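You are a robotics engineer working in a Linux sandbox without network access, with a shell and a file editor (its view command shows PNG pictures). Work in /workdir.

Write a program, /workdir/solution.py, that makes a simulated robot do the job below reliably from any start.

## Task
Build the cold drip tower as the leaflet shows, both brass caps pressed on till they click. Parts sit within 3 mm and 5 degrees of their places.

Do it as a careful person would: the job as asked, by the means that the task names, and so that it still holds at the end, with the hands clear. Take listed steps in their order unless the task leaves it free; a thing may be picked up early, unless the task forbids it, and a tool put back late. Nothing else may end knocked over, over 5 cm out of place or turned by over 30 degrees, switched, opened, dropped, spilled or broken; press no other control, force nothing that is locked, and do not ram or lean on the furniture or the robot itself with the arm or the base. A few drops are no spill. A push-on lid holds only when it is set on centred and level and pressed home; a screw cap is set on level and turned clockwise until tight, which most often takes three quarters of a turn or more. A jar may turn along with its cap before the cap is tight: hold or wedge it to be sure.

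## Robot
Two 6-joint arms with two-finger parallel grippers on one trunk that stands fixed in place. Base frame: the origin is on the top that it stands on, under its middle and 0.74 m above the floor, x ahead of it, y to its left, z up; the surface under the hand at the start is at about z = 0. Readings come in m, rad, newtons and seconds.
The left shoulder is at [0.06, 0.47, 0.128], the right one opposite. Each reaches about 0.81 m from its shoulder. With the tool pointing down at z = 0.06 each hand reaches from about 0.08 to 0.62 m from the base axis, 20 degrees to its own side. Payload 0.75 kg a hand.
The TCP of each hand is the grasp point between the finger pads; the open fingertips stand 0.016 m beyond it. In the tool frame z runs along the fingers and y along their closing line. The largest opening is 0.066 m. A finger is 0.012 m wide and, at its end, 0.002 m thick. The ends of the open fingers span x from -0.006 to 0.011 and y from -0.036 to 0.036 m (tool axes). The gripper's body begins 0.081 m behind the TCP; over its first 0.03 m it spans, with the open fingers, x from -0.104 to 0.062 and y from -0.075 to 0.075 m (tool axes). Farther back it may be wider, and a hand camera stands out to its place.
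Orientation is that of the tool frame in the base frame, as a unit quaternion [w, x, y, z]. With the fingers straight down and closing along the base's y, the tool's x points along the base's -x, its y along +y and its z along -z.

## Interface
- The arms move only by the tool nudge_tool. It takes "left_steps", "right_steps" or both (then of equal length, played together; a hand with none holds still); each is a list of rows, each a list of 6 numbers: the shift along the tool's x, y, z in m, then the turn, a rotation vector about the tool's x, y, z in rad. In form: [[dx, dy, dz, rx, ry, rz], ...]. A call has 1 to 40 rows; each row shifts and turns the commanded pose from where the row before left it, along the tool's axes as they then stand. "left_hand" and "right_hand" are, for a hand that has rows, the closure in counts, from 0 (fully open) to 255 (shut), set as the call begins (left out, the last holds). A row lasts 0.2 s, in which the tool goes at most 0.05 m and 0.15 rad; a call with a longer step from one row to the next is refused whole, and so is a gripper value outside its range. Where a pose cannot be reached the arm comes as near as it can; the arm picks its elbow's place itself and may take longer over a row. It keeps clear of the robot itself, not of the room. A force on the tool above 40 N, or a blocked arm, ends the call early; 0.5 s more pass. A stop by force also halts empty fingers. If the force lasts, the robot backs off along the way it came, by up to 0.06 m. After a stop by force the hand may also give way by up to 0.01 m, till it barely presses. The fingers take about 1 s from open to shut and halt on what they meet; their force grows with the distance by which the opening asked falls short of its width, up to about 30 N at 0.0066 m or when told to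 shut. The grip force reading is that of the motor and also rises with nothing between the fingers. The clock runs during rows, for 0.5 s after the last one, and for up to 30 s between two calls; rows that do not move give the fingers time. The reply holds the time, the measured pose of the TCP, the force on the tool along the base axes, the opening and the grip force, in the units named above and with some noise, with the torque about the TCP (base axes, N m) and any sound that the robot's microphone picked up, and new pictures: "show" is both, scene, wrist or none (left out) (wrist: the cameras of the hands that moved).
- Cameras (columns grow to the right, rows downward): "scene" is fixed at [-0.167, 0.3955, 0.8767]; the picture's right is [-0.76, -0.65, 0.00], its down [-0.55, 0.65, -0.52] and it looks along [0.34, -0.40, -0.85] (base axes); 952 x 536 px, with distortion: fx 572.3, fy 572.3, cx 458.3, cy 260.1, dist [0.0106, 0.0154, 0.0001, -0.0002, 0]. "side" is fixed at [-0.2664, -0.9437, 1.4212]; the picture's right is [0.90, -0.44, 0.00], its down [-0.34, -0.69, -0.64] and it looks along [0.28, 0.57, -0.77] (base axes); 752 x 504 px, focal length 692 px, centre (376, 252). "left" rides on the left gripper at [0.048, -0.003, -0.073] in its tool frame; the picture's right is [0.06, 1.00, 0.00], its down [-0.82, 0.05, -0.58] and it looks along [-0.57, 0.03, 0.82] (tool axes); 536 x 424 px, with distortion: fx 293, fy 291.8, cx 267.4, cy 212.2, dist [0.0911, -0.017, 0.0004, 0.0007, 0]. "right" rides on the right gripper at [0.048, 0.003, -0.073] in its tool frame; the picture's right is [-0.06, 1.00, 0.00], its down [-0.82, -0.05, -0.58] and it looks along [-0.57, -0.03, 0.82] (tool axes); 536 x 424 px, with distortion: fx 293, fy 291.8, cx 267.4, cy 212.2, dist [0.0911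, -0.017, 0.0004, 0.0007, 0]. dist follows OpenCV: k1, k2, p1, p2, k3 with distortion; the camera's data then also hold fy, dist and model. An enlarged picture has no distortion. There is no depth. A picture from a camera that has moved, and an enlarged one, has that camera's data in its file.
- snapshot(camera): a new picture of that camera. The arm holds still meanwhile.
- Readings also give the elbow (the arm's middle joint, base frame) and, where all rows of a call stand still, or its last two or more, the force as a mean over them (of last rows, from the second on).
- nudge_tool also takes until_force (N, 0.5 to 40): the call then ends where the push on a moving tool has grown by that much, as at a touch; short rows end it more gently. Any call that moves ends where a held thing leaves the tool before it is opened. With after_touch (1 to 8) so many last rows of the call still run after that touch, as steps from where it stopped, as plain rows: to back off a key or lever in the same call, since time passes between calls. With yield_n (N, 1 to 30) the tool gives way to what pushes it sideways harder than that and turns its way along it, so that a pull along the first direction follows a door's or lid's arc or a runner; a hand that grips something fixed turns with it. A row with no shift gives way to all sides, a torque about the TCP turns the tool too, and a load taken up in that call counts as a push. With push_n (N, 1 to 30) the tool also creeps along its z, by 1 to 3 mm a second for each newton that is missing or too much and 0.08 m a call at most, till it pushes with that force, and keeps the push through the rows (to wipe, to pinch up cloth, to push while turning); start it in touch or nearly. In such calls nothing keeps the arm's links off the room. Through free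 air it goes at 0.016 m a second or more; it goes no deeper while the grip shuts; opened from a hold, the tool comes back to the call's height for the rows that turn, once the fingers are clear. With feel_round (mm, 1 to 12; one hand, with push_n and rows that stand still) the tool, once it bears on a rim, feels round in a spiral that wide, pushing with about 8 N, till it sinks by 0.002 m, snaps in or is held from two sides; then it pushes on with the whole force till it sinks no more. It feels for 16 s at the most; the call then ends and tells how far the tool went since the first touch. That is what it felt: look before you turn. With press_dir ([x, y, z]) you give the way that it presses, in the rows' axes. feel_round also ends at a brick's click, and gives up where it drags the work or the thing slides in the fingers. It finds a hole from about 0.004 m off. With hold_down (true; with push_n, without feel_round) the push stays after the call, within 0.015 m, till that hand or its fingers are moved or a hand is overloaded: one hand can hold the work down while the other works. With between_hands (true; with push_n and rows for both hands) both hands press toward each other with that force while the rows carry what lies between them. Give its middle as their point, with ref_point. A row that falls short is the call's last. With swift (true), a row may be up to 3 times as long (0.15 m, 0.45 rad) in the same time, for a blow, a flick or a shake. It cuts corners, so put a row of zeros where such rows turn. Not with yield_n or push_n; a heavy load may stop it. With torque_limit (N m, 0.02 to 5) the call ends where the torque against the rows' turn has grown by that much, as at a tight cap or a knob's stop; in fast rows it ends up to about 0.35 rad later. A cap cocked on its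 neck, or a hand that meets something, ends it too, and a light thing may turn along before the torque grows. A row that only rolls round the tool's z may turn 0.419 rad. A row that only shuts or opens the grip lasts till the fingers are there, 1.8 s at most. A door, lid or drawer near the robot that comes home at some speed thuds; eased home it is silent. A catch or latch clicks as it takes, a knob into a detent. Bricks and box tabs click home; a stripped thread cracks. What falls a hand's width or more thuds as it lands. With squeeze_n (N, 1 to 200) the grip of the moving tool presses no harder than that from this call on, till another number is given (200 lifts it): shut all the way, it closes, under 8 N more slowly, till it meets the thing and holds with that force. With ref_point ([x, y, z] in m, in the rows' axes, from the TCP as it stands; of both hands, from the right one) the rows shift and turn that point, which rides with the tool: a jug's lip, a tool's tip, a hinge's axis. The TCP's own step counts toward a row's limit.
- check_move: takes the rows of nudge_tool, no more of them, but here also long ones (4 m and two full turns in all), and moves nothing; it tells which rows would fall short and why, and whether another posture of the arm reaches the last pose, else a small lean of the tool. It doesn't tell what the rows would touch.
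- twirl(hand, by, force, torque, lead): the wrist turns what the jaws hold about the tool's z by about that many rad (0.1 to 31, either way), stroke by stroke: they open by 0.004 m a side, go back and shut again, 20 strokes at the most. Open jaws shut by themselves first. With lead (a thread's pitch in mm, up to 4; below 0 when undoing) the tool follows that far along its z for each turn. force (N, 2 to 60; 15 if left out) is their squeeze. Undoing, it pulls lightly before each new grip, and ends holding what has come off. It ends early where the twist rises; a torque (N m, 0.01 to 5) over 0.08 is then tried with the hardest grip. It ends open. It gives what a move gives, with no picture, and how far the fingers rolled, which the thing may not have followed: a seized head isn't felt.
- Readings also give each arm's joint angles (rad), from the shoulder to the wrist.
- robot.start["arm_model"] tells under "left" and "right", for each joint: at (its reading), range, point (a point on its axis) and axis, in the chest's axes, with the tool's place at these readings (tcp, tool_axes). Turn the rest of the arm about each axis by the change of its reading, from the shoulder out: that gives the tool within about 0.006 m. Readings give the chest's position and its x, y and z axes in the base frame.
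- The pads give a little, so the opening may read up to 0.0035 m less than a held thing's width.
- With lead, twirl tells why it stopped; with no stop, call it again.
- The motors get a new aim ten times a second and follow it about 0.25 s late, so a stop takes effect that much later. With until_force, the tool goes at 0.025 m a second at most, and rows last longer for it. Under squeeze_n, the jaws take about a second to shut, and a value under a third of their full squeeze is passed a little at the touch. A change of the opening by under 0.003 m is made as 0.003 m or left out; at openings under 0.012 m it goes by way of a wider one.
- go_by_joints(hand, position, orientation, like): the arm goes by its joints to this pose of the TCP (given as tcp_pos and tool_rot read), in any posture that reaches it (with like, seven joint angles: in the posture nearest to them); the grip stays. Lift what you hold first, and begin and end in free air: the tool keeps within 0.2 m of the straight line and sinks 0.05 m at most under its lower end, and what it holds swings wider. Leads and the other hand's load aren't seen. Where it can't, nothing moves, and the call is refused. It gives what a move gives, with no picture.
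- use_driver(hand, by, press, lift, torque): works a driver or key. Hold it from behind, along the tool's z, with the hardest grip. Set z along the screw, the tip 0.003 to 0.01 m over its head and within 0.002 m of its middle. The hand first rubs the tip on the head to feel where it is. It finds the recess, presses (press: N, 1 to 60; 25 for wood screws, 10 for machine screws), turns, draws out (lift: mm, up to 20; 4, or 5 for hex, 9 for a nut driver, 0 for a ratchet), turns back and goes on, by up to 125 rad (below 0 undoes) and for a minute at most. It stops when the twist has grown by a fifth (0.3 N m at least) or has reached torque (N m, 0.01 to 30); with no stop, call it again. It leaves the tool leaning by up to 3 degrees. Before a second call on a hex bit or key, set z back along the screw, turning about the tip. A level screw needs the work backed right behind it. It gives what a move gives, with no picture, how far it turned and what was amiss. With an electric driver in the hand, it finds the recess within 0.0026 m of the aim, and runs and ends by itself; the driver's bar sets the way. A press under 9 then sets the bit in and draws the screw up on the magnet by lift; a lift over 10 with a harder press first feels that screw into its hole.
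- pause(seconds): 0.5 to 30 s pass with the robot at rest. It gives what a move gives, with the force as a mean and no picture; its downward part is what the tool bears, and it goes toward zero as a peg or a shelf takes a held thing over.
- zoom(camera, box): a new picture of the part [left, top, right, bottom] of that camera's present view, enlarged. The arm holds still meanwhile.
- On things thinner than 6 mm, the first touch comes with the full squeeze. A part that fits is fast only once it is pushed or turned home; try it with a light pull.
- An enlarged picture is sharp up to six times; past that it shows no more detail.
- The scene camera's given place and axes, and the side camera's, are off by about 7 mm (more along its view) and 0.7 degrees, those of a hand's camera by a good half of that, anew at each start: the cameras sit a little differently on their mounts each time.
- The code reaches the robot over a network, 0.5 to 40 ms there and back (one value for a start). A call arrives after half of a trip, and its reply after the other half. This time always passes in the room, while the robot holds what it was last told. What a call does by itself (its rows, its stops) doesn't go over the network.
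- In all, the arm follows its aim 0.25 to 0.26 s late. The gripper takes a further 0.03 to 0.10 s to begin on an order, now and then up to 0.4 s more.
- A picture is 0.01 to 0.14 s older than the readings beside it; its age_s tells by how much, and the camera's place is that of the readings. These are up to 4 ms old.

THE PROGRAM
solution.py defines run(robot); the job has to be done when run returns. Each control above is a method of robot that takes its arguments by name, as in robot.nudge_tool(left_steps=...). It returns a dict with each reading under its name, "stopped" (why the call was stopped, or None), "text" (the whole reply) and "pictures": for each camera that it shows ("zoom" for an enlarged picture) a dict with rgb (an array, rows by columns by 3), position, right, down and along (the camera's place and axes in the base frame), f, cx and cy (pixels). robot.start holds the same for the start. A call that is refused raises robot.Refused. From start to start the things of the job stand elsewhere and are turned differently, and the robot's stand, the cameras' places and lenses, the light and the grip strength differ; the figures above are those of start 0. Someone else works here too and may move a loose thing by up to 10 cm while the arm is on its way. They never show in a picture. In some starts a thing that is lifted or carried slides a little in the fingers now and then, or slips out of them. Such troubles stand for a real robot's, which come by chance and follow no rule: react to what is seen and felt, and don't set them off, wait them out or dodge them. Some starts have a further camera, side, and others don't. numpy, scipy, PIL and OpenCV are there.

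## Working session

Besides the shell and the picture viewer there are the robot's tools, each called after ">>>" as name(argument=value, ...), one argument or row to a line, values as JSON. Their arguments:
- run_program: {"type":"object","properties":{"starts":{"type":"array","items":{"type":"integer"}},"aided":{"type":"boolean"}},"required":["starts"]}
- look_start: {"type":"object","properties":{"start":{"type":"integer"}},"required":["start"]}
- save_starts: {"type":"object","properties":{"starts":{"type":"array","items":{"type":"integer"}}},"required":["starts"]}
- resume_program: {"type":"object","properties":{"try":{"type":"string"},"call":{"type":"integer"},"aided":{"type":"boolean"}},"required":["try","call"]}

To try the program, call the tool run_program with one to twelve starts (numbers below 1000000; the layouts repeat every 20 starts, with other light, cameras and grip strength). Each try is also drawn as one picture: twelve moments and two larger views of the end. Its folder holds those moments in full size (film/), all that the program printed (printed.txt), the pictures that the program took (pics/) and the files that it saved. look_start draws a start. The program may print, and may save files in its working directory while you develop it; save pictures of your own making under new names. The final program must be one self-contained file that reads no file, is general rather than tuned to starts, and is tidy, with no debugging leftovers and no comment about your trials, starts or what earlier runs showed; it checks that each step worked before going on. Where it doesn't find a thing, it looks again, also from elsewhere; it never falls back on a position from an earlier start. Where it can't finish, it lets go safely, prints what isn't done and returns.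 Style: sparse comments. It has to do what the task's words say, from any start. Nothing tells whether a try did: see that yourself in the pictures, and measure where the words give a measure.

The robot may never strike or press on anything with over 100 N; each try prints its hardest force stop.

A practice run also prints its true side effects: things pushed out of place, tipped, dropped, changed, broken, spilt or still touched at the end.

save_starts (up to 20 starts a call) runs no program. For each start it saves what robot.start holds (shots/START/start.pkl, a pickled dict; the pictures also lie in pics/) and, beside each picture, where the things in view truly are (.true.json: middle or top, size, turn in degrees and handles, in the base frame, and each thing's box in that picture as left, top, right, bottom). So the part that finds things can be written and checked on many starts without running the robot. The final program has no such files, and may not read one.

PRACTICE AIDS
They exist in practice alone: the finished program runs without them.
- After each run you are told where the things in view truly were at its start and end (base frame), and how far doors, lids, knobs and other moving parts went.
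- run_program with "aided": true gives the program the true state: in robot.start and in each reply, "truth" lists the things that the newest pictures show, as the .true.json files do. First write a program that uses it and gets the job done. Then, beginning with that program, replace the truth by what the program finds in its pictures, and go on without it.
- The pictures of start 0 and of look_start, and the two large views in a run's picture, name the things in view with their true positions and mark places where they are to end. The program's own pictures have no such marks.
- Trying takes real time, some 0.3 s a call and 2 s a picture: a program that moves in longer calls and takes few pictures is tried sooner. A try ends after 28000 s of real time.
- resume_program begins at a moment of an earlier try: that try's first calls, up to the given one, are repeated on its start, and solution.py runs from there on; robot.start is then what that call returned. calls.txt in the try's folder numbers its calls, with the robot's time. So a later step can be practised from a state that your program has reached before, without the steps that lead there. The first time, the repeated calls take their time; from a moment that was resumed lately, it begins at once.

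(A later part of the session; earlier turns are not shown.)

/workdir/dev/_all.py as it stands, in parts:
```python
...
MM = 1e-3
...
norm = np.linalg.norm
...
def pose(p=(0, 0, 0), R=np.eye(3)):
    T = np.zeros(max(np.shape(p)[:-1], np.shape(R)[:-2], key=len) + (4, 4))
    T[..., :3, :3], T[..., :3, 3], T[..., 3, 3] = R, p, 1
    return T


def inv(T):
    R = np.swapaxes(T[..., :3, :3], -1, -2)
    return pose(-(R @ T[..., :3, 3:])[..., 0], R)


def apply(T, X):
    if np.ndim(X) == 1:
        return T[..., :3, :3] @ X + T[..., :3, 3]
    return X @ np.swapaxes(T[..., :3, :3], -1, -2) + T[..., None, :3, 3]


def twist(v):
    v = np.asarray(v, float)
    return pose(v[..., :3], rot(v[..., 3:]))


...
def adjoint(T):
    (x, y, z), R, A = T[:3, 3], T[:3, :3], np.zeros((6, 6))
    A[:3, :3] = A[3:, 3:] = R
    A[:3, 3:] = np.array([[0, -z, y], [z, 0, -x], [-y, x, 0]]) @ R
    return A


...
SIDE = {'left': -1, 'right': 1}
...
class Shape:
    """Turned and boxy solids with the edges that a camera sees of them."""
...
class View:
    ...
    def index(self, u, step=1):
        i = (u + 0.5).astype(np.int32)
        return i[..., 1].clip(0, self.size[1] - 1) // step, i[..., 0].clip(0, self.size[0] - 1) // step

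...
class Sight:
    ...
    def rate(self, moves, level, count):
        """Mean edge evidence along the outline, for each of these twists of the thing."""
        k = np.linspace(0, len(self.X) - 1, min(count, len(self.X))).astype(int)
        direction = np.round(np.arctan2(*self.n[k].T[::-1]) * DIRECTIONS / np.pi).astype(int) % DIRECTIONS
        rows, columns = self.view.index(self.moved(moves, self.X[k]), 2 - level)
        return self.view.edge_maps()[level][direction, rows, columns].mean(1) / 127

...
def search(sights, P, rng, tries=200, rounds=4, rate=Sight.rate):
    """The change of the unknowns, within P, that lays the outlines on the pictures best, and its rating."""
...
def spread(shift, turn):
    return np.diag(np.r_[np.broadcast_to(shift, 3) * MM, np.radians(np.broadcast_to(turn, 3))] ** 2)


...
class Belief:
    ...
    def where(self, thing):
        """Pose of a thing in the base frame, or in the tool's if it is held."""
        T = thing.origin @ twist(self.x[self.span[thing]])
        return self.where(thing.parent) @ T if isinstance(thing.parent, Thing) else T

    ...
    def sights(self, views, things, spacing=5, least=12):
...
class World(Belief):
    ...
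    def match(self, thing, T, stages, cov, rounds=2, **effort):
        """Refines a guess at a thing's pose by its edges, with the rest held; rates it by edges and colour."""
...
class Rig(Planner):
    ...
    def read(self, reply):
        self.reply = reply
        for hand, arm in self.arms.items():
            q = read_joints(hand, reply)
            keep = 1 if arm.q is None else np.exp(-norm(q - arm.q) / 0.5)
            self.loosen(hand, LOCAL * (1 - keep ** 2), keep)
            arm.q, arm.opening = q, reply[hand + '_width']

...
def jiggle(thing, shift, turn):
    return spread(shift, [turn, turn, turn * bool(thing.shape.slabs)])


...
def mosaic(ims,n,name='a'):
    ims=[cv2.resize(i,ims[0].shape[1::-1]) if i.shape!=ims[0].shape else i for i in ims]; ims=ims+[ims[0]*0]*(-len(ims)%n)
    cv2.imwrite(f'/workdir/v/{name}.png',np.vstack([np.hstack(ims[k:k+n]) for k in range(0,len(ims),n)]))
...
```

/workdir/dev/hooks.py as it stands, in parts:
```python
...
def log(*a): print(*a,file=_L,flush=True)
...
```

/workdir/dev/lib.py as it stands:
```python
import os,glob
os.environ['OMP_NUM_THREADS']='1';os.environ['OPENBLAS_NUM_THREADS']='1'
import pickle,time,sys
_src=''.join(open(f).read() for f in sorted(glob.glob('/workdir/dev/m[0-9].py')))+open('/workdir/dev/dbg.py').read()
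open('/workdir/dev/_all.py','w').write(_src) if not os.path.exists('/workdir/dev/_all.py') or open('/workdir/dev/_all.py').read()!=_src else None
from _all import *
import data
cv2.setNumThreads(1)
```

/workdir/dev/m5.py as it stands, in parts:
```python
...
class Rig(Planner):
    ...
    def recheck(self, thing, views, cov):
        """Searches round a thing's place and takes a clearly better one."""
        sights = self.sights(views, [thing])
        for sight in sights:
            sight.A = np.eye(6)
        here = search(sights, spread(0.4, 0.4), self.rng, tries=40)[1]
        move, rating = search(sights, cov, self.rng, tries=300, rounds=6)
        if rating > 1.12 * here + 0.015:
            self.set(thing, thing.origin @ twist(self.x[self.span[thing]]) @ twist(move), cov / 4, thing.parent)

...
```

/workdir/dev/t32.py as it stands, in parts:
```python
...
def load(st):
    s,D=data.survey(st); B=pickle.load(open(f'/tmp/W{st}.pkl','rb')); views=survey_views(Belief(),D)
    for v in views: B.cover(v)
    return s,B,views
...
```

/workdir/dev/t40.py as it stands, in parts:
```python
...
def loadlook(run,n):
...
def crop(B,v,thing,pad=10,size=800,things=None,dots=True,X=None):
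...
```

```bash
cd /workdir/runs; sed -n '/FILL 7/,/FILL 8/p' 014_start40/log.txt | cut -c1-190;  sed -n '/FILL 10/,/FILL 11/p' 014_start58/log.txt | cut -c1-190; grep -c stir 014_*/log.txt
```

```text
FILL 7 black lid call 197 cpu 69
 take left black lid at [125.8 296.1 -0.4] lean 0 tilt 0.50
  look 36 c199 t322  l:blackl0.81
  look 37 c201 t325  l:blackl0.72
  gripped width 46.3 force 25.8 inhand [9.8 0.0 21.4] ax [-27.4 -0.0 -50.3]
  look 38 c209 t338  inhand [9.8 0.1 21.0] ax [-27.2 -0.2 -50.4] off [-0.9 2.8 61.6] [-0.2 0.0] l:blackl0.69 r:blackl0.43
   steer [36.0]  -> [-1.2 1.6 31.9] [0.1 -0.8] F [0.4 1.1 0.8]
   steer [27.0]  -> [-1.2 0.9 24.9] [0.2 -0.2] F [3.3 -5.3 -0.5]
  look 39 c213 t342  inhand [9.8 0.1 21.1] ax [-27.2 -0.2 -50.5] off [-1.4 0.6 24.8] [0.2 -0.1] l:blackl0.65 l:glass0.24 r:blackl0.44
   steer [18.8]  -> [-0.8 0.3 18.2] [0.1 -0.0] F [-0.4 -1.7 2.3]
   steer [9.5]  -> [-0.7 -0.1 9.9] [0.1 0.0] F [-0.3 -1.7 2.1]
  look 40 c217 t346  inhand [9.8 0.1 21.1] ax [-27.2 -0.2 -50.5] off [-0.4 0.0 9.8] [0.1 0.0] l:blackl0.66 l:glass0.20 r:blackl0.49
   steer [3.8]  -> [-0.0 -0.1 4.4] [0.1 0.1] F [0.4 -1.2 2.3]
   steer [-1.5]  -> [-0.0 -2.4 1.7] [0.2 0.7] F [1.1 -4.1 10.0]
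   steer [-1.5]  -> [0.1 -1.6 1.6] [0.0 0.4] F [2.1 -1.9 12.2]
   stir [-1.9] [0.8] -> [0.8 -0.9 2.0] [-0.3 0.1] F [2.4 -5.9 2.3]
   stir [-1.5] [1.2] -> [-0.2 -1.1 1.8] [0.0 0.3] F [2.5 -6.0 3.0]
  look 41 c224 t356  inhand [9.8 0.1 21.2] ax [-27.4 -0.2 -50.3] off [-0.2 -0.7 1.7] [0.0 0.0] l:blackl0.74 l:glass0.19 r:blackl0.59
   stir [-1.8] [1.6] -> [-0.4 1.6 2.0] [-0.0 -0.0] F [2.7 -6.5 3.9]
   stir [-1.5] [2.0] -> [-0.1 -1.0 2.0] [0.0 0.4] F [-2.6 5.9 -2.0]
   stir [-1.5] [2.4] -> [0.9 -0.3 1.9] [-0.1 0.4] F [1.5 -6.4 3.5]
   stir [-1.6] [2.8] -> [0.8 -0.1 2.0] [-0.0 0.5] F [2.3 -4.7 2.6]
  look 42 c232 t370  l:blackl0.85 r:blackl0.61
 INSPECT black lid [0.3 0.3 0.1] 0.4 True
FILL 8 pale post call 232 cpu 77
FILL 10 deck call 265 cpu 84
 take right deck at [476.5 -322.5 8.9] lean 8 tilt 0.50
  look 52 c267 t399  r:deck0.68
  look 53 c269 t401  r:deck0.73
  gripped width 55.1 force 32.2 inhand [30.7 -0.0 5.6] ax [-27.2 0.0 -50.4]
  look 54 c278 t417  inhand [31.1 -0.0 7.0] ax [-24.9 0.2 -51.6] off [0.4 0.6 59.7] [-1.8 0.2] l:deck0.94 l:deck0.66 r:deck0.96 r:deck0.62
   steer [37.0]  -> [-2.9 0.2 34.7] [0.6 -0.1] F [2.1 8.3 2.9]
   steer [28.0]  -> [-0.5 0.4 28.2] [0.4 -0.2] F [2.4 7.8 2.5]
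  look 55 c282 t421  inhand [31.0 0.0 7.1] ax [-24.9 0.1 -51.6] off [-0.7 0.6 28.5] [0.4 -0.4] l:deck0.95 l:deck0.57 r:deck0.96 r:deck0.62
   steer [22.5]  -> [-0.6 -0.2 25.7] [0.2 -0.1] F [3.8 6.7 1.7]
   steer [19.7]  -> [0.1 -0.1 22.5] [-0.0 0.1] F [2.2 7.0 2.5]
   steer [16.5]  -> [0.3 -0.4 22.1] [-0.3 -0.2] F [2.8 7.2 4.7]
   stir [18.6] [0.8] -> [-0.3 -0.0 22.4] [-0.1 -0.3] F [-1.4 -4.0 1.2]
   stir [18.9] [1.2] -> [-0.4 0.7 21.2] [0.0 -0.6] F [-0.7 -3.0 2.0]
  look 56 c289 t430  inhand [31.0 -0.1 7.8] ax [-23.5 0.3 -52.3] off [-0.4 0.4 20.4] [-1.4 -0.4] l:deck0.97 l:deck0.62 r:deck0.96 r:deck0.61
   stir [16.9] [1.6] -> [-0.3 0.2 21.3] [-0.1 -0.7] F [-2.7 -6.6 0.3]
   stir [17.8] [2.0] -> [-0.1 -0.3 17.0] [0.0 0.4] F [2.1 6.4 0.1]
   steer [7.0]  -> [0.8 -0.5 6.7] [-0.2 0.3] F [2.9 9.2 1.3]
   steer [-1.5]  -> [-0.4 -0.3 1.4] [0.2 -0.5] F [2.8 6.8 3.3]
   steer [-1.5]  -> [0.3 -0.4 -0.2] [-0.1 -0.1] F [0.1 -0.2 2.8]
  look 57 c298 t443  l:deck0.97 l:deck0.69 r:deck0.52
 INSPECT deck [-0.2 -0.1 -0.1] 0.2 True
FILL 11 cap call 298 cpu 90
014_start40/log.txt:6
014_start41/log.txt:0
014_start42/log.txt:1
014_start46/log.txt:10
014_start52/log.txt:0
014_start53/log.txt:0
014_start57/log.txt:6
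014_start58/log.txt:4
```

```bash
cd /workdir/dev; cat > t47.py <<'E'
from t40 import *
ims=[]
for n in (14,15,22):
    B,vs=loadlook('014_start46',n)
    t=[t for t in B.things if t.parent=='left'][0]
    print(vs[0].stance['left'].q)
    for v in vs: ims.append(crop(B,v,t,size=560,things=B.things,pad=25))
mosaic(ims[::2]+ims[1::2],3)
E
python3 t47.py
```

```text
[ 1.12  0.65  1.04  0.11  0.89 -0.12]
[ 1.12  0.63  1.07  0.1   0.85 -0.11]
[ 1.12  0.68  0.97  0.11  0.95 -0.12]
```

View /workdir/v/a.png

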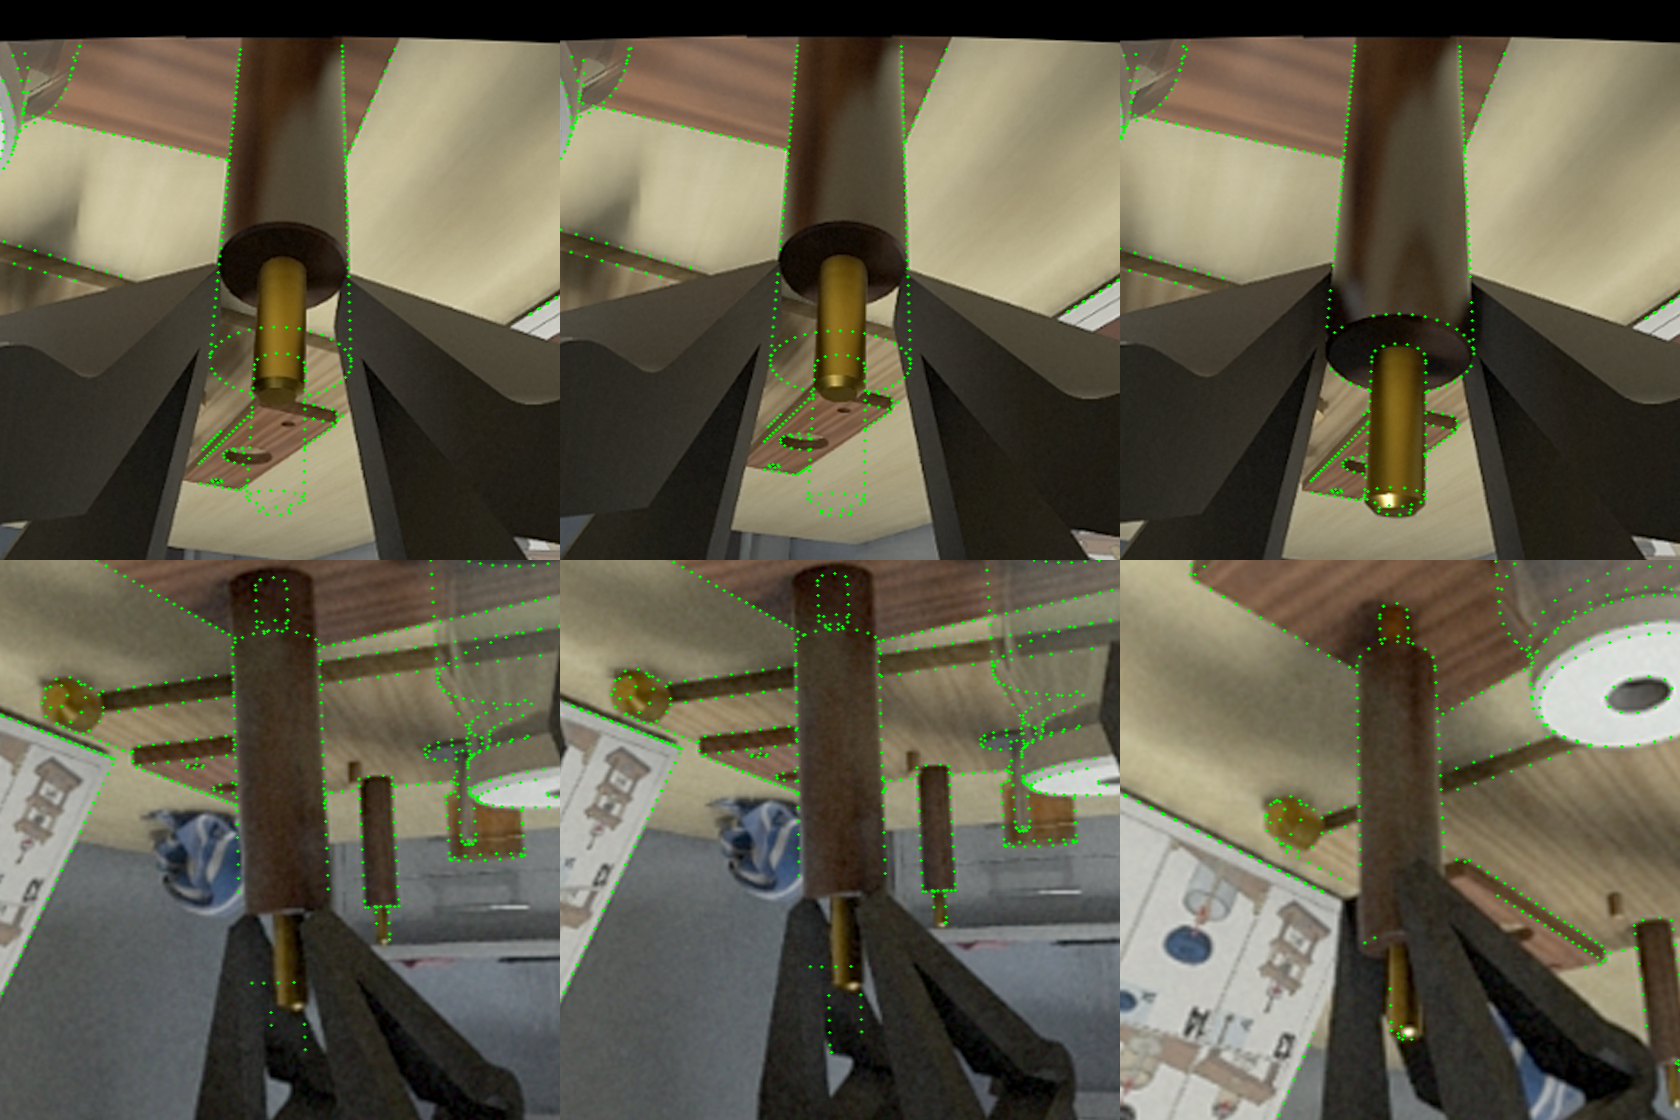

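```bash
cd /workdir/runs; python3 - <<'E'
import glob,re,collections,numpy as np
S=collections.defaultdict(list); n=0
for f in sorted(glob.glob('01[234]_*/log.txt')):
    L=open(f).read().split('\n'); g=None
    for i,l in enumerate(L):
        m=re.match(r' take (\w+) (.*) at',l)
        if m: hand,k=m[1],m[2]
        m=re.search(r'inhand \[(.*?)\] ax \[(.*?)\]',l)
        if m:
            p,a=[np.array(x.split(),float) for x in m.groups()]
            if 'gripped' in l: n+=1; first=True
            else:
                v=[float(x) for x in re.findall(hand[0]+':'+k.replace(' ','')[:6]+r'([\d.]+)',l)]
                if first: S[k].append(min(v) if v else -1); first=False
                if np.linalg.norm(p-g[0])>2 or np.linalg.norm(a-g[1])>2.5: print(f[:11],k,l[:18],(p-g[0]).round(1),(a-g[1]).round(1),v)
            g=p,a
print(n)
for k in S: print(k,np.sort(S[k]).tolist())
E
```

```text
012_start27 dark post   look 39 c208 t24 [ 0.8  0.3 -2. ] [ 0.5 -0.2 -0.1] [0.46]
013_start44 cap   look 60 c309 t48 [ 1.9  0.2 -1.3] [-4.4 -0.6  2.7] [0.51]
013_start47 cap   look 84 c359 t58 [ 1.4  0.  -1.3] [-3.3 -0.1  1.9] [0.54]
013_start50 deck   look 79 c343 t55 [ 1.7 -0.5 -1.4] [-0.2  0.1  0.1] [0.47]
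013_start59 plunger   look 33 c182 t26 [1.4 0.1 3.4] [ 0.6  0.1 -0.3] [0.68]
014_start40 deck   look 23 c136 t21 [-2.7  0.   0.6] [ 0.3 -0.5  0. ] [0.66]
014_start40 cap   look 78 c358 t59 [ 0.7  0.1 -0.4] [-2.9 -0.5  1.7] [0.51, 0.5]
014_start40 cap   look 83 c385 t63 [ 0.5 -0.1 -0.7] [-2.1  0.1  1.9] [0.5]
014_start41 deck   look 54 c278 t42 [1.2 0.1 4.7] [ 0.6 -0.2 -0.2] [0.91, 0.42]
014_start42 deck   look 54 c279 t44 [ 1.9 -0.1  5.8] [ 0.5 -0.3 -0.3] [0.53]
014_start42 cap   look 59 c301 t48 [1.1 0.  0. ] [-4.1  0.6  2.4] [0.47]
014_start42 cap   look 65 c330 t52 [ 0.9 -0.1 -0.3] [ 0.6 -0.6 -2.7] [0.44]
014_start42 needle   look 74 c374 t59 [ 2.1  0.2 -0.2] [-0.4 -0.1  0.3] [0.43]
014_start46 dark post   look 15 c100 t16 [ 1.7 -0.7 -2.2] [-1.5  0.5  0.9] [0.42]
014_start46 dark post   look 16 c107 t18 [ 5.  -0.4  2.1] [-2.3  0.3  1.5] [0.4]
014_start46 deck   look 63 c317 t51 [-2.3  0.3  1.2] [-0.7  0.3  0.2] [0.62]
014_start52 deck   look 23 c140 t23 [ 1.  -0.1  2.1] [-3.2  0.4  0.9] [0.87, 0.65]
014_start52 needle   look 74 c385 t59 [-0.3  0.1 -3.9] [ 0.2  0.2 -0.1] [0.47]
014_start57 deck   look 23 c140 t21 [ 1.7  0.  -5.3] [ 2.8 -0.3 -2.2] [0.46]
014_start57 deck   look 25 c151 t23 [ 2.9  0.6 -3. ] [-7.4  0.3  6.5] [0.3]
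014_start57 deck   look 26 c158 t24 [-0.3  0.3 -2.5] [-6.  -0.8  7.5] [0.55]
014_start58 deck   look 54 c278 t41 [0.4 0.  1.4] [ 2.3  0.2 -1.2] [0.96, 0.62]
014_start58 cap   look 60 c309 t46 [ 0.2  0.2 -0.4] [-2.6 -0.5  1.5] [0.54]
014_start58 cap   look 65 c334 t50 [0.9 0.1 0. ] [-2.5 -0.2  1.5] [0.54]
014_start58 needle   look 77 c393 t57 [ 0.4 -0.2  3.2] [ 0.4  0.  -0.3] [0.75]
179
carafe [0.23, 0.26, 0.26, 0.27, 0.29, 0.3, 0.3, 0.3, 0.31, 0.31, 0.32, 0.32, 0.33, 0.35]
white lid [0.65, 0.66, 0.67, 0.69, 0.69, 0.7, 0.7, 0.72, 0.73, 0.74, 0.76, 0.77, 0.79, 0.84]
dark post [0.41, 0.46, 0.46, 0.47, 0.48, 0.5, 0.51, 0.55, 0.55, 0.55, 0.56, 0.57, 0.57, 0.57, 0.57, 0.58, 0.58, 0.58, 0.59, 0.59, 0.6, 0.6, 0.6, 0.61, 0.62, 0.63, 0.63, 0.66, 0.66]
deck [0.4, 0.42, 0.42, 0.45, 0.46, 0.47, 0.48, 0.48, 0.53, 0.54, 0.54, 0.55, 0.56, 0.56, 0.57, 0.57, 0.59, 0.62, 0.62, 0.65, 0.65, 0.66, 0.68, 0.69, 0.69]
chamber [0.51, 0.54, 0.55, 0.57, 0.59, 0.59, 0.6, 0.63, 0.68, 0.68, 0.68]
plunger [0.6, 0.64, 0.65, 0.65, 0.66, 0.68, 0.69, 0.7, 0.7, 0.71, 0.72]
black lid [0.55, 0.56, 0.58, 0.6, 0.6, 0.62, 0.64, 0.65, 0.67, 0.69, 0.72]
pale post [0.48, 0.49, 0.53, 0.53, 0.57, 0.57, 0.58, 0.59, 0.6, 0.6, 0.6, 0.61, 0.63, 0.64, 0.64, 0.64, 0.65, 0.65, 0.65, 0.68, 0.68, 0.72]
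cap [0.41, 0.44, 0.46, 0.47, 0.47, 0.48, 0.48, 0.5, 0.5, 0.5, 0.5, 0.51, 0.52, 0.54, 0.54, 0.54, 0.54, 0.58, 0.59]
glass [0.21, 0.23, 0.28, 0.29, 0.31, 0.31, 0.34]
needle [0.43, 0.45, 0.47, 0.56, 0.56, 0.59, 0.67]
blue lid [0.69, 0.72, 0.75, 0.75, 0.78, 0.78, 0.81]
```

```bash
cd /workdir/dev; cat > t48.py <<'E'
from t40 import *
for f in sorted(glob.glob('/workdir/runs/01[34]_*/state0.pkl')):
    job,_=pickle.load(open(f,'rb'))
    b=sorted([t for t in job.things if t.kind=='board'],key=lambda t:job.where(t)[1,3])
    R,L=[job.where(t) for t in b]
    rel=lambda T,k:[((job.where(t)[:3,3]-T[:3,3])*1e3).round(0).astype(int).tolist() for t in job.things if t.kind==k]
    print(f[14:25],(R[:2,3]*1e3).round(),(L[:2,3]*1e3).round(),round(np.degrees(np.arctan2(R[1,0],R[0,0]))),round(np.degrees(np.arctan2(L[1,0],L[0,0]))),rel(L,'dark post'),rel(R,'pale post'),rel(R,'ring'))
E
python3 t48.py; cat t44.py; cat data.py; sed -n 1,60p t31.py
```

```text
013_start44 [ 335. -230.] [336. 290.] 0 0 [[30, 90, 10], [30, 30, 10]] [[30, -90, 10], [30, -30, 10]] []
013_start47 [ 336. -283.] [340. 237.] 0 0 [[30, 30, 10], [31, 90, 10]] [[30, -90, 10], [30, -30, 10]] []
013_start50 [ 335. -282.] [341. 239.] 179 -1 [[31, 90, 10], [30, 30, 10]] [[29, -90, 10], [30, -31, 10]] []
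013_start59 [ 342. -277.] [339. 243.] 0 0 [[30, 30, 10], [30, 90, 10]] [[31, -89, 10], [30, -30, 10]] []
014_start40 [ 289. -282.] [290. 238.] 0 0 [[30, 90, 10], [30, 30, 10]] [[30, -90, 10], [30, -30, 10]] [[30, 40, 10]]
014_start41 [ 339. -283.] [340. 237.] 0 0 [[31, 90, 10], [30, 30, 10]] [[30, -90, 10], [30, -30, 10]] [[31, 40, 10]]
014_start42 [ 338. -327.] [335. 193.] 0 0 [[30, 90, 10], [30, 30, 10]] [[30, -30, 10], [31, -89, 10]] [[30, 40, 10]]
014_start46 [ 337. -373.] [331. 147.] 1 1 [[29, 90, 10], [30, 30, 10]] [[31, -30, 10], [31, -90, 10]] [[30, 40, 10]]
014_start52 [ 337. -228.] [336. 292.] 0 0 [[30, 90, 10], [30, 30, 10]] [[30, -90, 10], [30, -30, 10]] [[30, 40, 10]]
014_start53 [ 335. -281.] [337. 240.] 0 180 [[31, 90, 10], [30, 30, 10]] [[30, -90, 10], [30, -30, 10]] [[30, 40, 10]]
014_start57 [ 340. -278.] [340. 242.] 0 0 [[30, 30, 10], [30, 90, 10]] [[30, -90, 10], [30, -30, 10]] [[30, 40, 10]]
014_start58 [ 336. -218.] [334. 292.] 1 0 [[30, 90, 10], [30, 30, 10]] [[32, -90, 10], [31, -30, 10]] [[30, 40, 10]]
# offline planner test with a perfect fake robot
from lib import *
import _all
LOG=[]
_all.log=lambda *a:None; _all.f1=lambda *a:''; _all.print=lambda *a:LOG.append(' '.join(map(str,a)))
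class Fake(Job):
    def __init__(s,B):
        s.__dict__.update(B.__dict__); s.arms={h:Arm(h) for h in SIDE}; s.base=s.things[0]; s.clicked=False; s.seen=[]; s.reply={'left_ft_force':0,'right_ft_force':0}; s.rows=0; s.worst=(1,'')
        for h,a in s.arms.items(): a.q=a.aim=survey_posture(h,*SURVEY[-1]); a.opening=OPEN
        for t in s.things: t.shape=SHAPES[t.kind]
        for t in s.loose(): s.settle(t)
    def follow(s,paths,learn=True,**o):
        for h,p in paths.items():
            a=s.arms[h]; s.rows+=len(p)
            if h+'_hand' in o: a.opening=np.interp(o[h+'_hand'],[0,60,120,180,220,255],[66,50,35,19,10,0])*MM
            a.q=a.aim=p[-1]
    def grip(s,h,o): s.arms[h].opening=o
    def holds(s,h,t): s.arms[h].opening=GRIPS[t.kind][0]*MM; return True
    def look(s,*a): return []
    def press(s,h,seat): s.clicked=True; s.steer(h,seat,0)
    def take(s,h,t,G): LOG.append(f'{t.kind[:4]}{h[0].upper()}{np.arctan2(G[:3,2]@np.cross([0,0,1],G[:3,1])*-1,-G[2,2]):.1f}'); Job.take(s,h,t,G)
    def set_down(s,h,T): LOG.append(f'>{(T[:2,3]*1e3).round()}{lean(T):.0f}'.replace(' ','').replace('.',',')); Job.set_down(s,h,T)
    def lookout(s,*a):
        r=Job.lookout(s,*a)
        if r is None: LOG.append('!obs')
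        return r
if __name__=='__main__':
  for st in [int(x) for x in sys.argv[1:]]:
    J=Fake(pickle.load(open(f'/tmp/W{st}.pkl','rb'))); t0=time.time(); LOG.clear(); J.slots=J.lay_out()
    try:
        for slot in J.slots: J.fill(slot)
    except Trouble as e: LOG.append(f'FAILED {e}')
    out=[]
    for l in LOG:
        if len(l)>18 and l in out: continue
        out.append(l)
    print(st,' '.join(f'<{l}>' if len(l)>18 else l for l in out),J.rows,round(time.time()-t0),flush=True)
import pickle,glob
def survey(st):
    return pickle.load(open(glob.glob(f'/workdir/runs/0*_start{st}/data.pkl')[0],'rb'))
from lib import *
import _all
KINDS=['board','board','deck','deck','blue lid','white lid','black lid','dark post','dark post','glass','chamber','plunger','needle','pale post','pale post','cap','cap','carafe']
R={}
def survey(st,log=print):
    s,D=data.survey(st); B=World(); views=survey_views(B,D); t=time.time()
    for h in SIDE: B.calibrate(h,[v for v in views if v.hand==h])
    base=Thing('base'); ok=B.register(base,views); t1=time.time()-t
    e=B.where(base)[:3,3]-truth_pose(s['truth'][0])[:3,3]
    vox=B.voxels(views); out=[]
    for kind in KINDS:
        th=Thing(kind); r=B.find(th,views,vox)
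        if not r: out.append(f'{kind} MISSING'); continue
        if kind=='board':
            T=B.where(th); B.set(th,pose(T[:3,3]*[1,1,0],about(2,np.arctan2(T[1,0],T[0,0]))),spread([3,3,0],[0,0,1]))
            if len(B.things)==3:
                m=sum(B.where(b)[:3,3] for b in B.things[1:])/2
                L=Thing('leaflet'); B.set(L,pose(m+[0.232,0.005,0.133],about(1,-np.pi/3)),spread([8,10,8],[0.5,2,0.5])); B.shake(B.sights(views,[L]),B.P,tries=400)
                B.accept(B.fit(views,B.things)[0])
            R.setdefault(kind,[]).append(r)
            if r<0.16: out.append(f'board {r:.2f}')
            continue
        T=B.where(th); c=apply(T,th.shape.middle)-e; tilt=np.degrees(np.arccos(np.clip(T[2,2],-1,1)))
        tr=min([x for x in s['truth'] if NAME[x['name']]==kind],key=lambda x:norm(c-x['centre'])); d=norm(c-tr['centre'])*1e3
        R.setdefault(kind,[]).append(r)
        if r<0.7 or ((d>5 or abs(tilt-tr['tilt'])>8) and not (kind=='cap' and d>50)): out.append(f"{kind} r{r:.2f} d{d:.0f} tilt {tilt:.0f}/{tr['tilt']}")
    t2=time.time()-t
    P,S=B.fit(views,B.things); B.accept(P)
    log(st,ok,out,round(t1),round(t2),round(time.time()-t),flush=True)
    pickle.dump(B,open(f'/tmp/W{st}.pkl','wb'))
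    return s,B,views
if __name__=='__main__':
    a=[int(x) for x in sys.argv[1:]]; _all.DEBUG=len(a)==1
    for st in a: s,B,views=survey(st)
    if len(a)==1: mosaic([draw(B,views[k],0.85) for k in (0,4,6,10,12,16,1,5,7,11,13,17)],4)
    else: print({k:np.percentile(v,[0,50]).round(2).tolist() for k,v in R.items()})
```

```bash
cd /workdir/dev; mkdir -p bak1; cp m?.py hooks.py bak1/; python3 - <<'E'
import re
def sub(f,a,b,n=1):
    s=open(f).read(); assert s.count(a)>=1,(f,a); open(f,'w').write(s.replace(a,b) if n==0 else s.replace(a,b,n))
sub('m5.py','''        """Searches round a thing's place and takes a clearly better one."""''','''        """Searches round a thing's place, and far along each of its axes, and takes a clearly better one."""''')
sub('m5.py','''        move, rating = search(sights, cov, self.rng, tries=300, rounds=6)
''','''        ranges = [cov] + [cov / 9 + spread(13 * axis, 0) for axis in np.eye(3)]
        move, rating = max((search(sights, P, self.rng, tries=300, rounds=6) for P in ranges), key=lambda f: f[1])
        self.dbg = here, rating, move
''')
E
cat > t49.py <<'E'
from t40 import *
import re
class R(Rig):
    def __init__(s,B): s.__dict__.update(B.__dict__)
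def test(run):
    L=open(f'/workdir/runs/{run}/log.txt').read().split('\n'); kind=None; t0=time.time(); n=0
    for l in L:
        m=re.match(r' take (\w+) (.*) at \[(.*?)\]',l)
        if m: kind=m[2]; at=np.array(m[3].split(),float)*MM; stage=0
        if 'RESCAN' in l: kind=None
        m=re.match(r'  look (\d+)',l)
        if m and kind:
            B,vs=loadlook(run,int(m[1])); B=R(B); stage+=1
            held=[t for t in B.things if t.parent in SIDE]
            if held:
                t=held[0]; A=adjoint(inv(B.where(t))@pose([0.004,0,0.01])); cov=A@spread([3,.5,3],[1.5,8,1.5])@A.T; what='held'
            else:
                c=[t for t in B.things if t.kind==kind]
                if stage<=2: t=min(c,key=lambda t:norm(B.where(t)[:3,3]-at)); cov=jiggle(t,3,3); what='take'
                else: t=max(c,key=lambda t:B.where(t)[2,3]); cov=jiggle(t,2,3); what='insp'
            B.recheck(t,vs,cov); here,r,mv=B.dbg; n+=1
            if r>1.06*here+0.008 and norm(apply(twist(mv),t.shape.middle)-t.shape.middle)>1.5*MM: print(run,m[1],kind,what,f'{here:.3f} {r:.3f}',(mv[:3]*1e3).round(1),np.degrees(mv[3:]).round(1),'JUMP'*int(r>1.12*here+0.015),flush=True)
    print(run,n,round(time.time()-t0))
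for r in sys.argv[1:]: test('014_start'+r)
E
(python3 t49.py 57 46 40 41 > /tmp/a.txt 2>&1 &  python3 t49.py 42 52 53 58 > /tmp/b.txt 2>&1; wait); cat /tmp/a.txt /tmp/b.txt
```

```text
014_start57 21 deck take 0.145 0.239 [30.1 -0.8  2.9] [-0.2  3.8  0.7] JUMP
014_start57 23 deck held 0.200 0.299 [19.3  0.  -0.1] [ 0.  -0.2 -0.1] JUMP
014_start57 24 deck held 0.151 0.312 [20.5  0.   0.1] [-0.3 -0.   0. ] JUMP
014_start57 25 deck held 0.172 0.290 [19.   0.1  0.2] [ 0.   0.4 -0.2] JUMP
014_start57 26 deck held 0.243 0.316 [-43.8   0.1   0.2] [ 0.2 -0.6  0.1] JUMP
014_start57 26 9
014_start46 13 dark post held 0.188 0.330 [  0.5   0.6 -16.4] [ 0.5 -1.4  0. ] JUMP
014_start46 14 dark post held 0.201 0.356 [ -0.4   0.3 -16.8] [ 0.4 -0.8 -0. ] JUMP
014_start46 15 dark post held 0.197 0.341 [  1.4   0.2 -17.3] [ 0.2 -1.8 -0. ] JUMP
014_start46 16 dark post held 0.213 0.352 [ -1.3  -0.1 -13.9] [-0.1  0.4  0. ] JUMP
014_start46 17 dark post held 0.225 0.313 [  1.   -0.1 -13.5] [-0.1 -1.3  0. ] JUMP
014_start46 62 deck held 0.291 0.329 [-3.2 -0.1 -0.3] [-0.3 -1.2 -0. ] 
014_start46 90 needle insp 0.166 0.281 [-0.1 -0.2 -5.7] [0.2 3.3 0. ] JUMP
014_start46 96 31
014_start40 1 carafe take 0.120 0.136 [ 0.7 -1.6 -1.5] [ 0.3 -0.4  0. ] 
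014_start40 54 deck take 0.113 0.283 [ 2.1 33.2  0.5] [1.8 0.2 0.2] JUMP
014_start40 69 deck held 0.304 0.335 [-4.6 -0.1 -1.1] [-0.4 -0.8  0.2] 
014_start40 91 31
014_start41 92 32
014_start42 5 carafe insp 0.127 0.151 [0.4 0.2 6.5] [ 0.3 -0.4  0. ] 
014_start42 67 glass take 0.135 0.169 [-2.2 -0.6 -2.1] [-2.8  3.1  0. ] JUMP
014_start42 83 28
014_start52 60 cap held 0.417 0.464 [-1.1  0.1  2.1] [-0.2 -3.3  0. ] 
014_start52 70 glass held 0.119 0.145 [ 2.5 -0.6 -0.1] [-0.4 -1.7  0.2] 
014_start52 71 glass insp 0.135 0.168 [ 2.8 -0.7  0.1] [-0.7 -2.1  0. ] JUMP
014_start52 77 needle insp 0.102 0.252 [ -0.1  -0.4 -12.1] [-0.1 -0.1  0. ] JUMP
014_start52 83 32
014_start53 23 deck held 0.284 0.313 [-2.2  0.2 -0.3] [ 0.  -0.7  0.1] 
014_start53 77 needle insp 0.153 0.276 [  0.1  -0.5 -14. ] [-1.   0.6  0. ] JUMP
014_start53 83 30
014_start58 84 31
```

```bash
cd /workdir/dev; cat > t47.py <<'E'
from t40 import *
ims=[]
for run,n,k in (('52',70,0),('52',70,1),('52',71,0),('52',71,1),('42',67,0),('58',70,0)):
    B,vs=loadlook('014_start'+run,n)
    t=[t for t in B.things if t.kind=='glass'][0]
    ims.append(crop(B,vs[k],t,size=600,pad=15))
mosaic(ims,3)
E
python3 t47.py
```

```text
(no output)
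```

View /workdir/v/a.png

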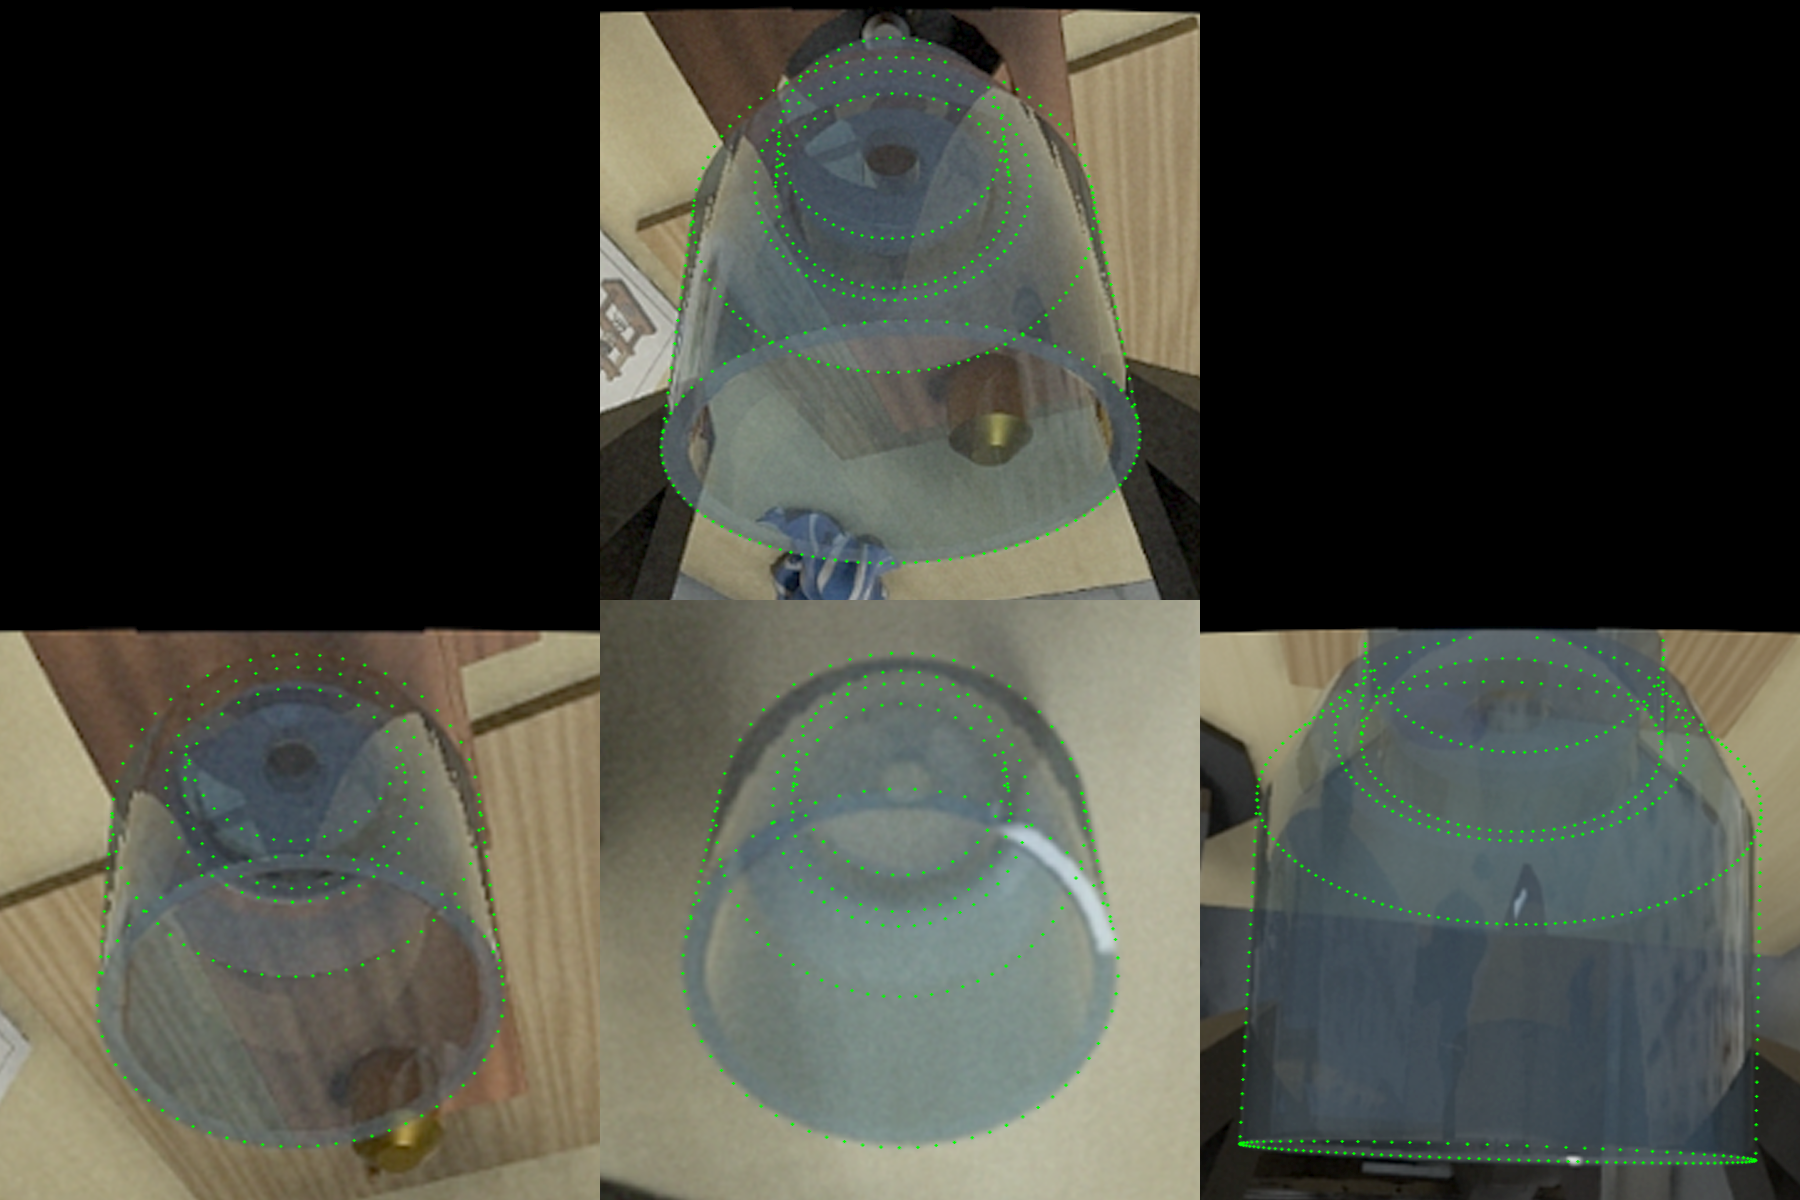

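```bash
cd /workdir/dev; cat > t47.py <<'E'
from t40 import *
import re
ims=[]
for run in ('52','40','41','42','46','53','58'):
    L=open(f'/workdir/runs/014_start{run}/log.txt').read()
    L=L[L.index('FILL 13'):L.index('FILL 14')]
    n=int(re.findall(r'look (\d+).*inhand',L)[-1])
    im=cv2.imread(f'/workdir/runs/014_start{run}/l{n:03d}.jpg'); hand=re.findall(r'take (\w+)',L)[-1]
    ims.append(cv2.resize(im[:,:804] if hand=='right' else im[:,804:],None,fx=.58,fy=.58,interpolation=cv2.INTER_AREA))
B,vs=loadlook('014_start52',3); t=[t for t in B.things if t.kind=='carafe'][0]
ims.append(crop(B,vs[0],t,size=600,pad=15))
mosaic(ims,4)
E
python3 t47.py
```

```text
(no output)
```

View /workdir/v/a.png

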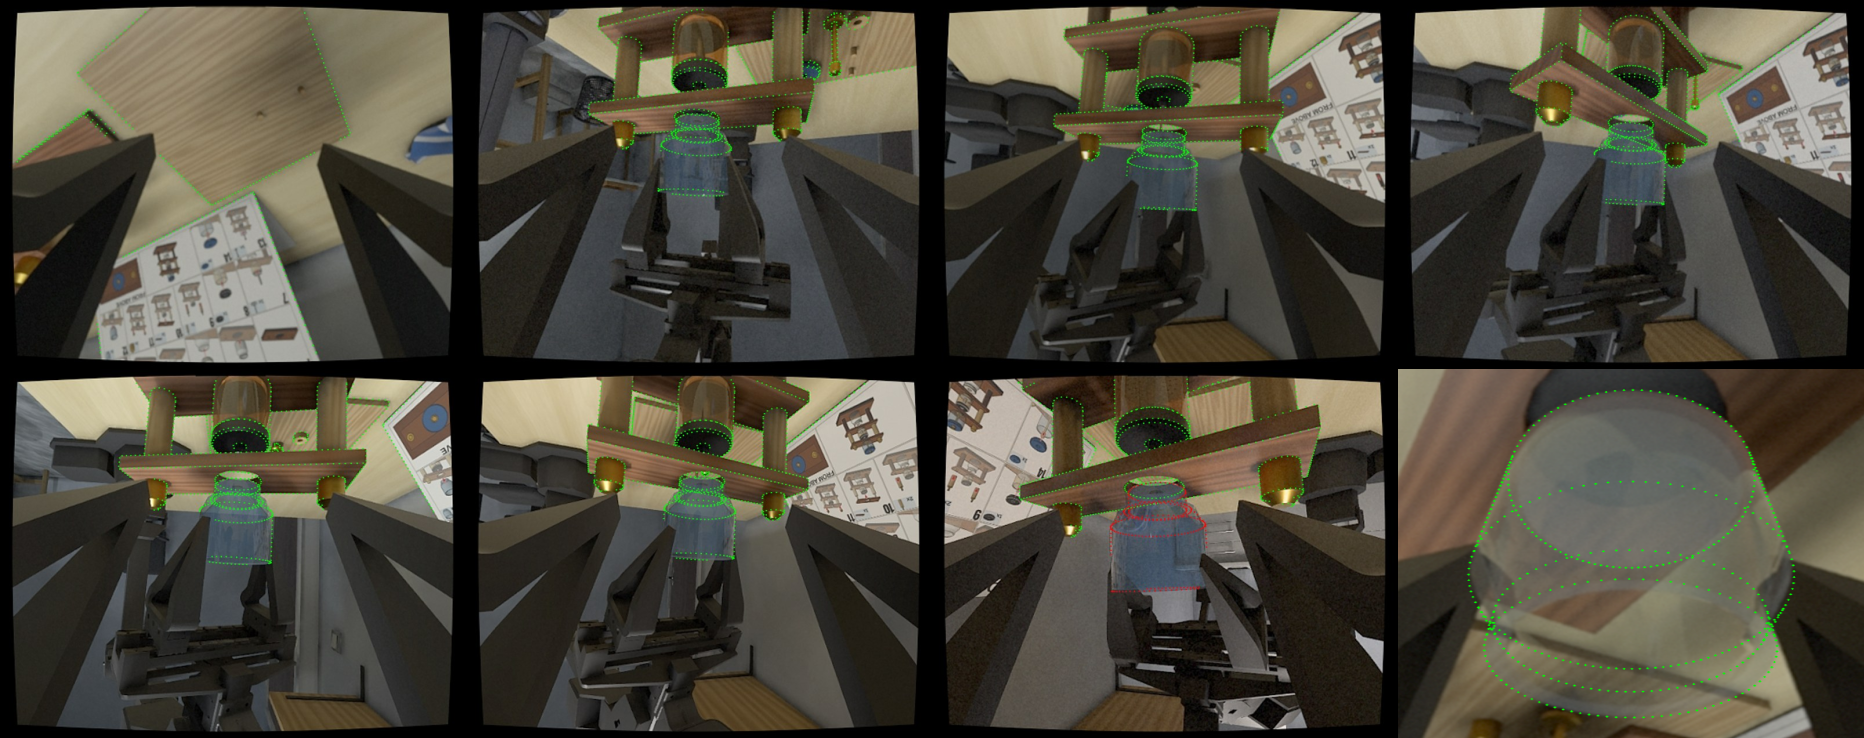

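```bash
cd /workdir/dev; cat > t50.py <<'E'
from t40 import *
import re
# evidence of rings at the rim and the foot, by radius
def looks(kind):
    for run in ('52','40','41','42','46','53','58'):
        L=open(f'/workdir/runs/014_start{run}/log.txt').read().split('\n'); k=None
        for l in L:
            m=re.match(r' take (\w+) (.*) at',l)
            if m: k=m[2]
            if 'RESCAN' in l: k=None
            m=re.match(r'  look (\d+)',l)
            if m and k==kind: yield '014_start'+run,int(m[1])
if __name__=='__main__':
  for kind,z,rs in (('glass',60,np.arange(23,32,.5)),('carafe',60,np.arange(16,25,.5)),('chamber',54,np.arange(18,27,.5))):
    acc=[]
    for run,n in looks(kind):
        B,vs=loadlook(run,n); t=[t for t in B.things if t.kind==kind][0]
        for v in vs:
            row=[]
            for r in rs:
                t.shape=Shape(True); t.shape.rings=[(0,r*MM,z*MM)]; t.shape.radius=.03; t.shape.height=.06
                s=B.sights([v],[t])
                if s and s[0].range<0.16: row.append(s[0].rate(np.zeros((1,6)),1,200)[0])
            if len(row)==len(rs): acc.append(row)
    print(kind,len(acc),' '.join(f'{r}:{a:.2f}' for r,a in zip(rs,np.mean(acc,0))))
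E
python3 t50.py
```

```text
glass 24 23.0:-0.00 23.5:-0.00 24.0:0.01 24.5:0.01 25.0:0.01 25.5:0.01 26.0:0.05 26.5:0.07 27.0:0.09 27.5:0.08 28.0:0.10 28.5:0.24 29.0:0.30 29.5:0.24 30.0:0.12 30.5:0.06 31.0:0.04 31.5:0.01
carafe 25 16.0:-0.03 16.5:-0.03 17.0:-0.03 17.5:-0.02 18.0:-0.01 18.5:0.02 19.0:0.06 19.5:0.07 20.0:0.05 20.5:0.01 21.0:0.03 21.5:0.17 22.0:0.22 22.5:0.12 23.0:-0.00 23.5:-0.05 24.0:-0.06 24.5:-0.05
chamber 23 18.0:0.00 18.5:0.02 19.0:0.02 19.5:0.03 20.0:0.04 20.5:0.06 21.0:0.09 21.5:0.12 22.0:0.12 22.5:0.11 23.0:0.11 23.5:0.23 24.0:0.30 24.5:0.26 25.0:0.15 25.5:0.08 26.0:0.04 26.5:0.03
```

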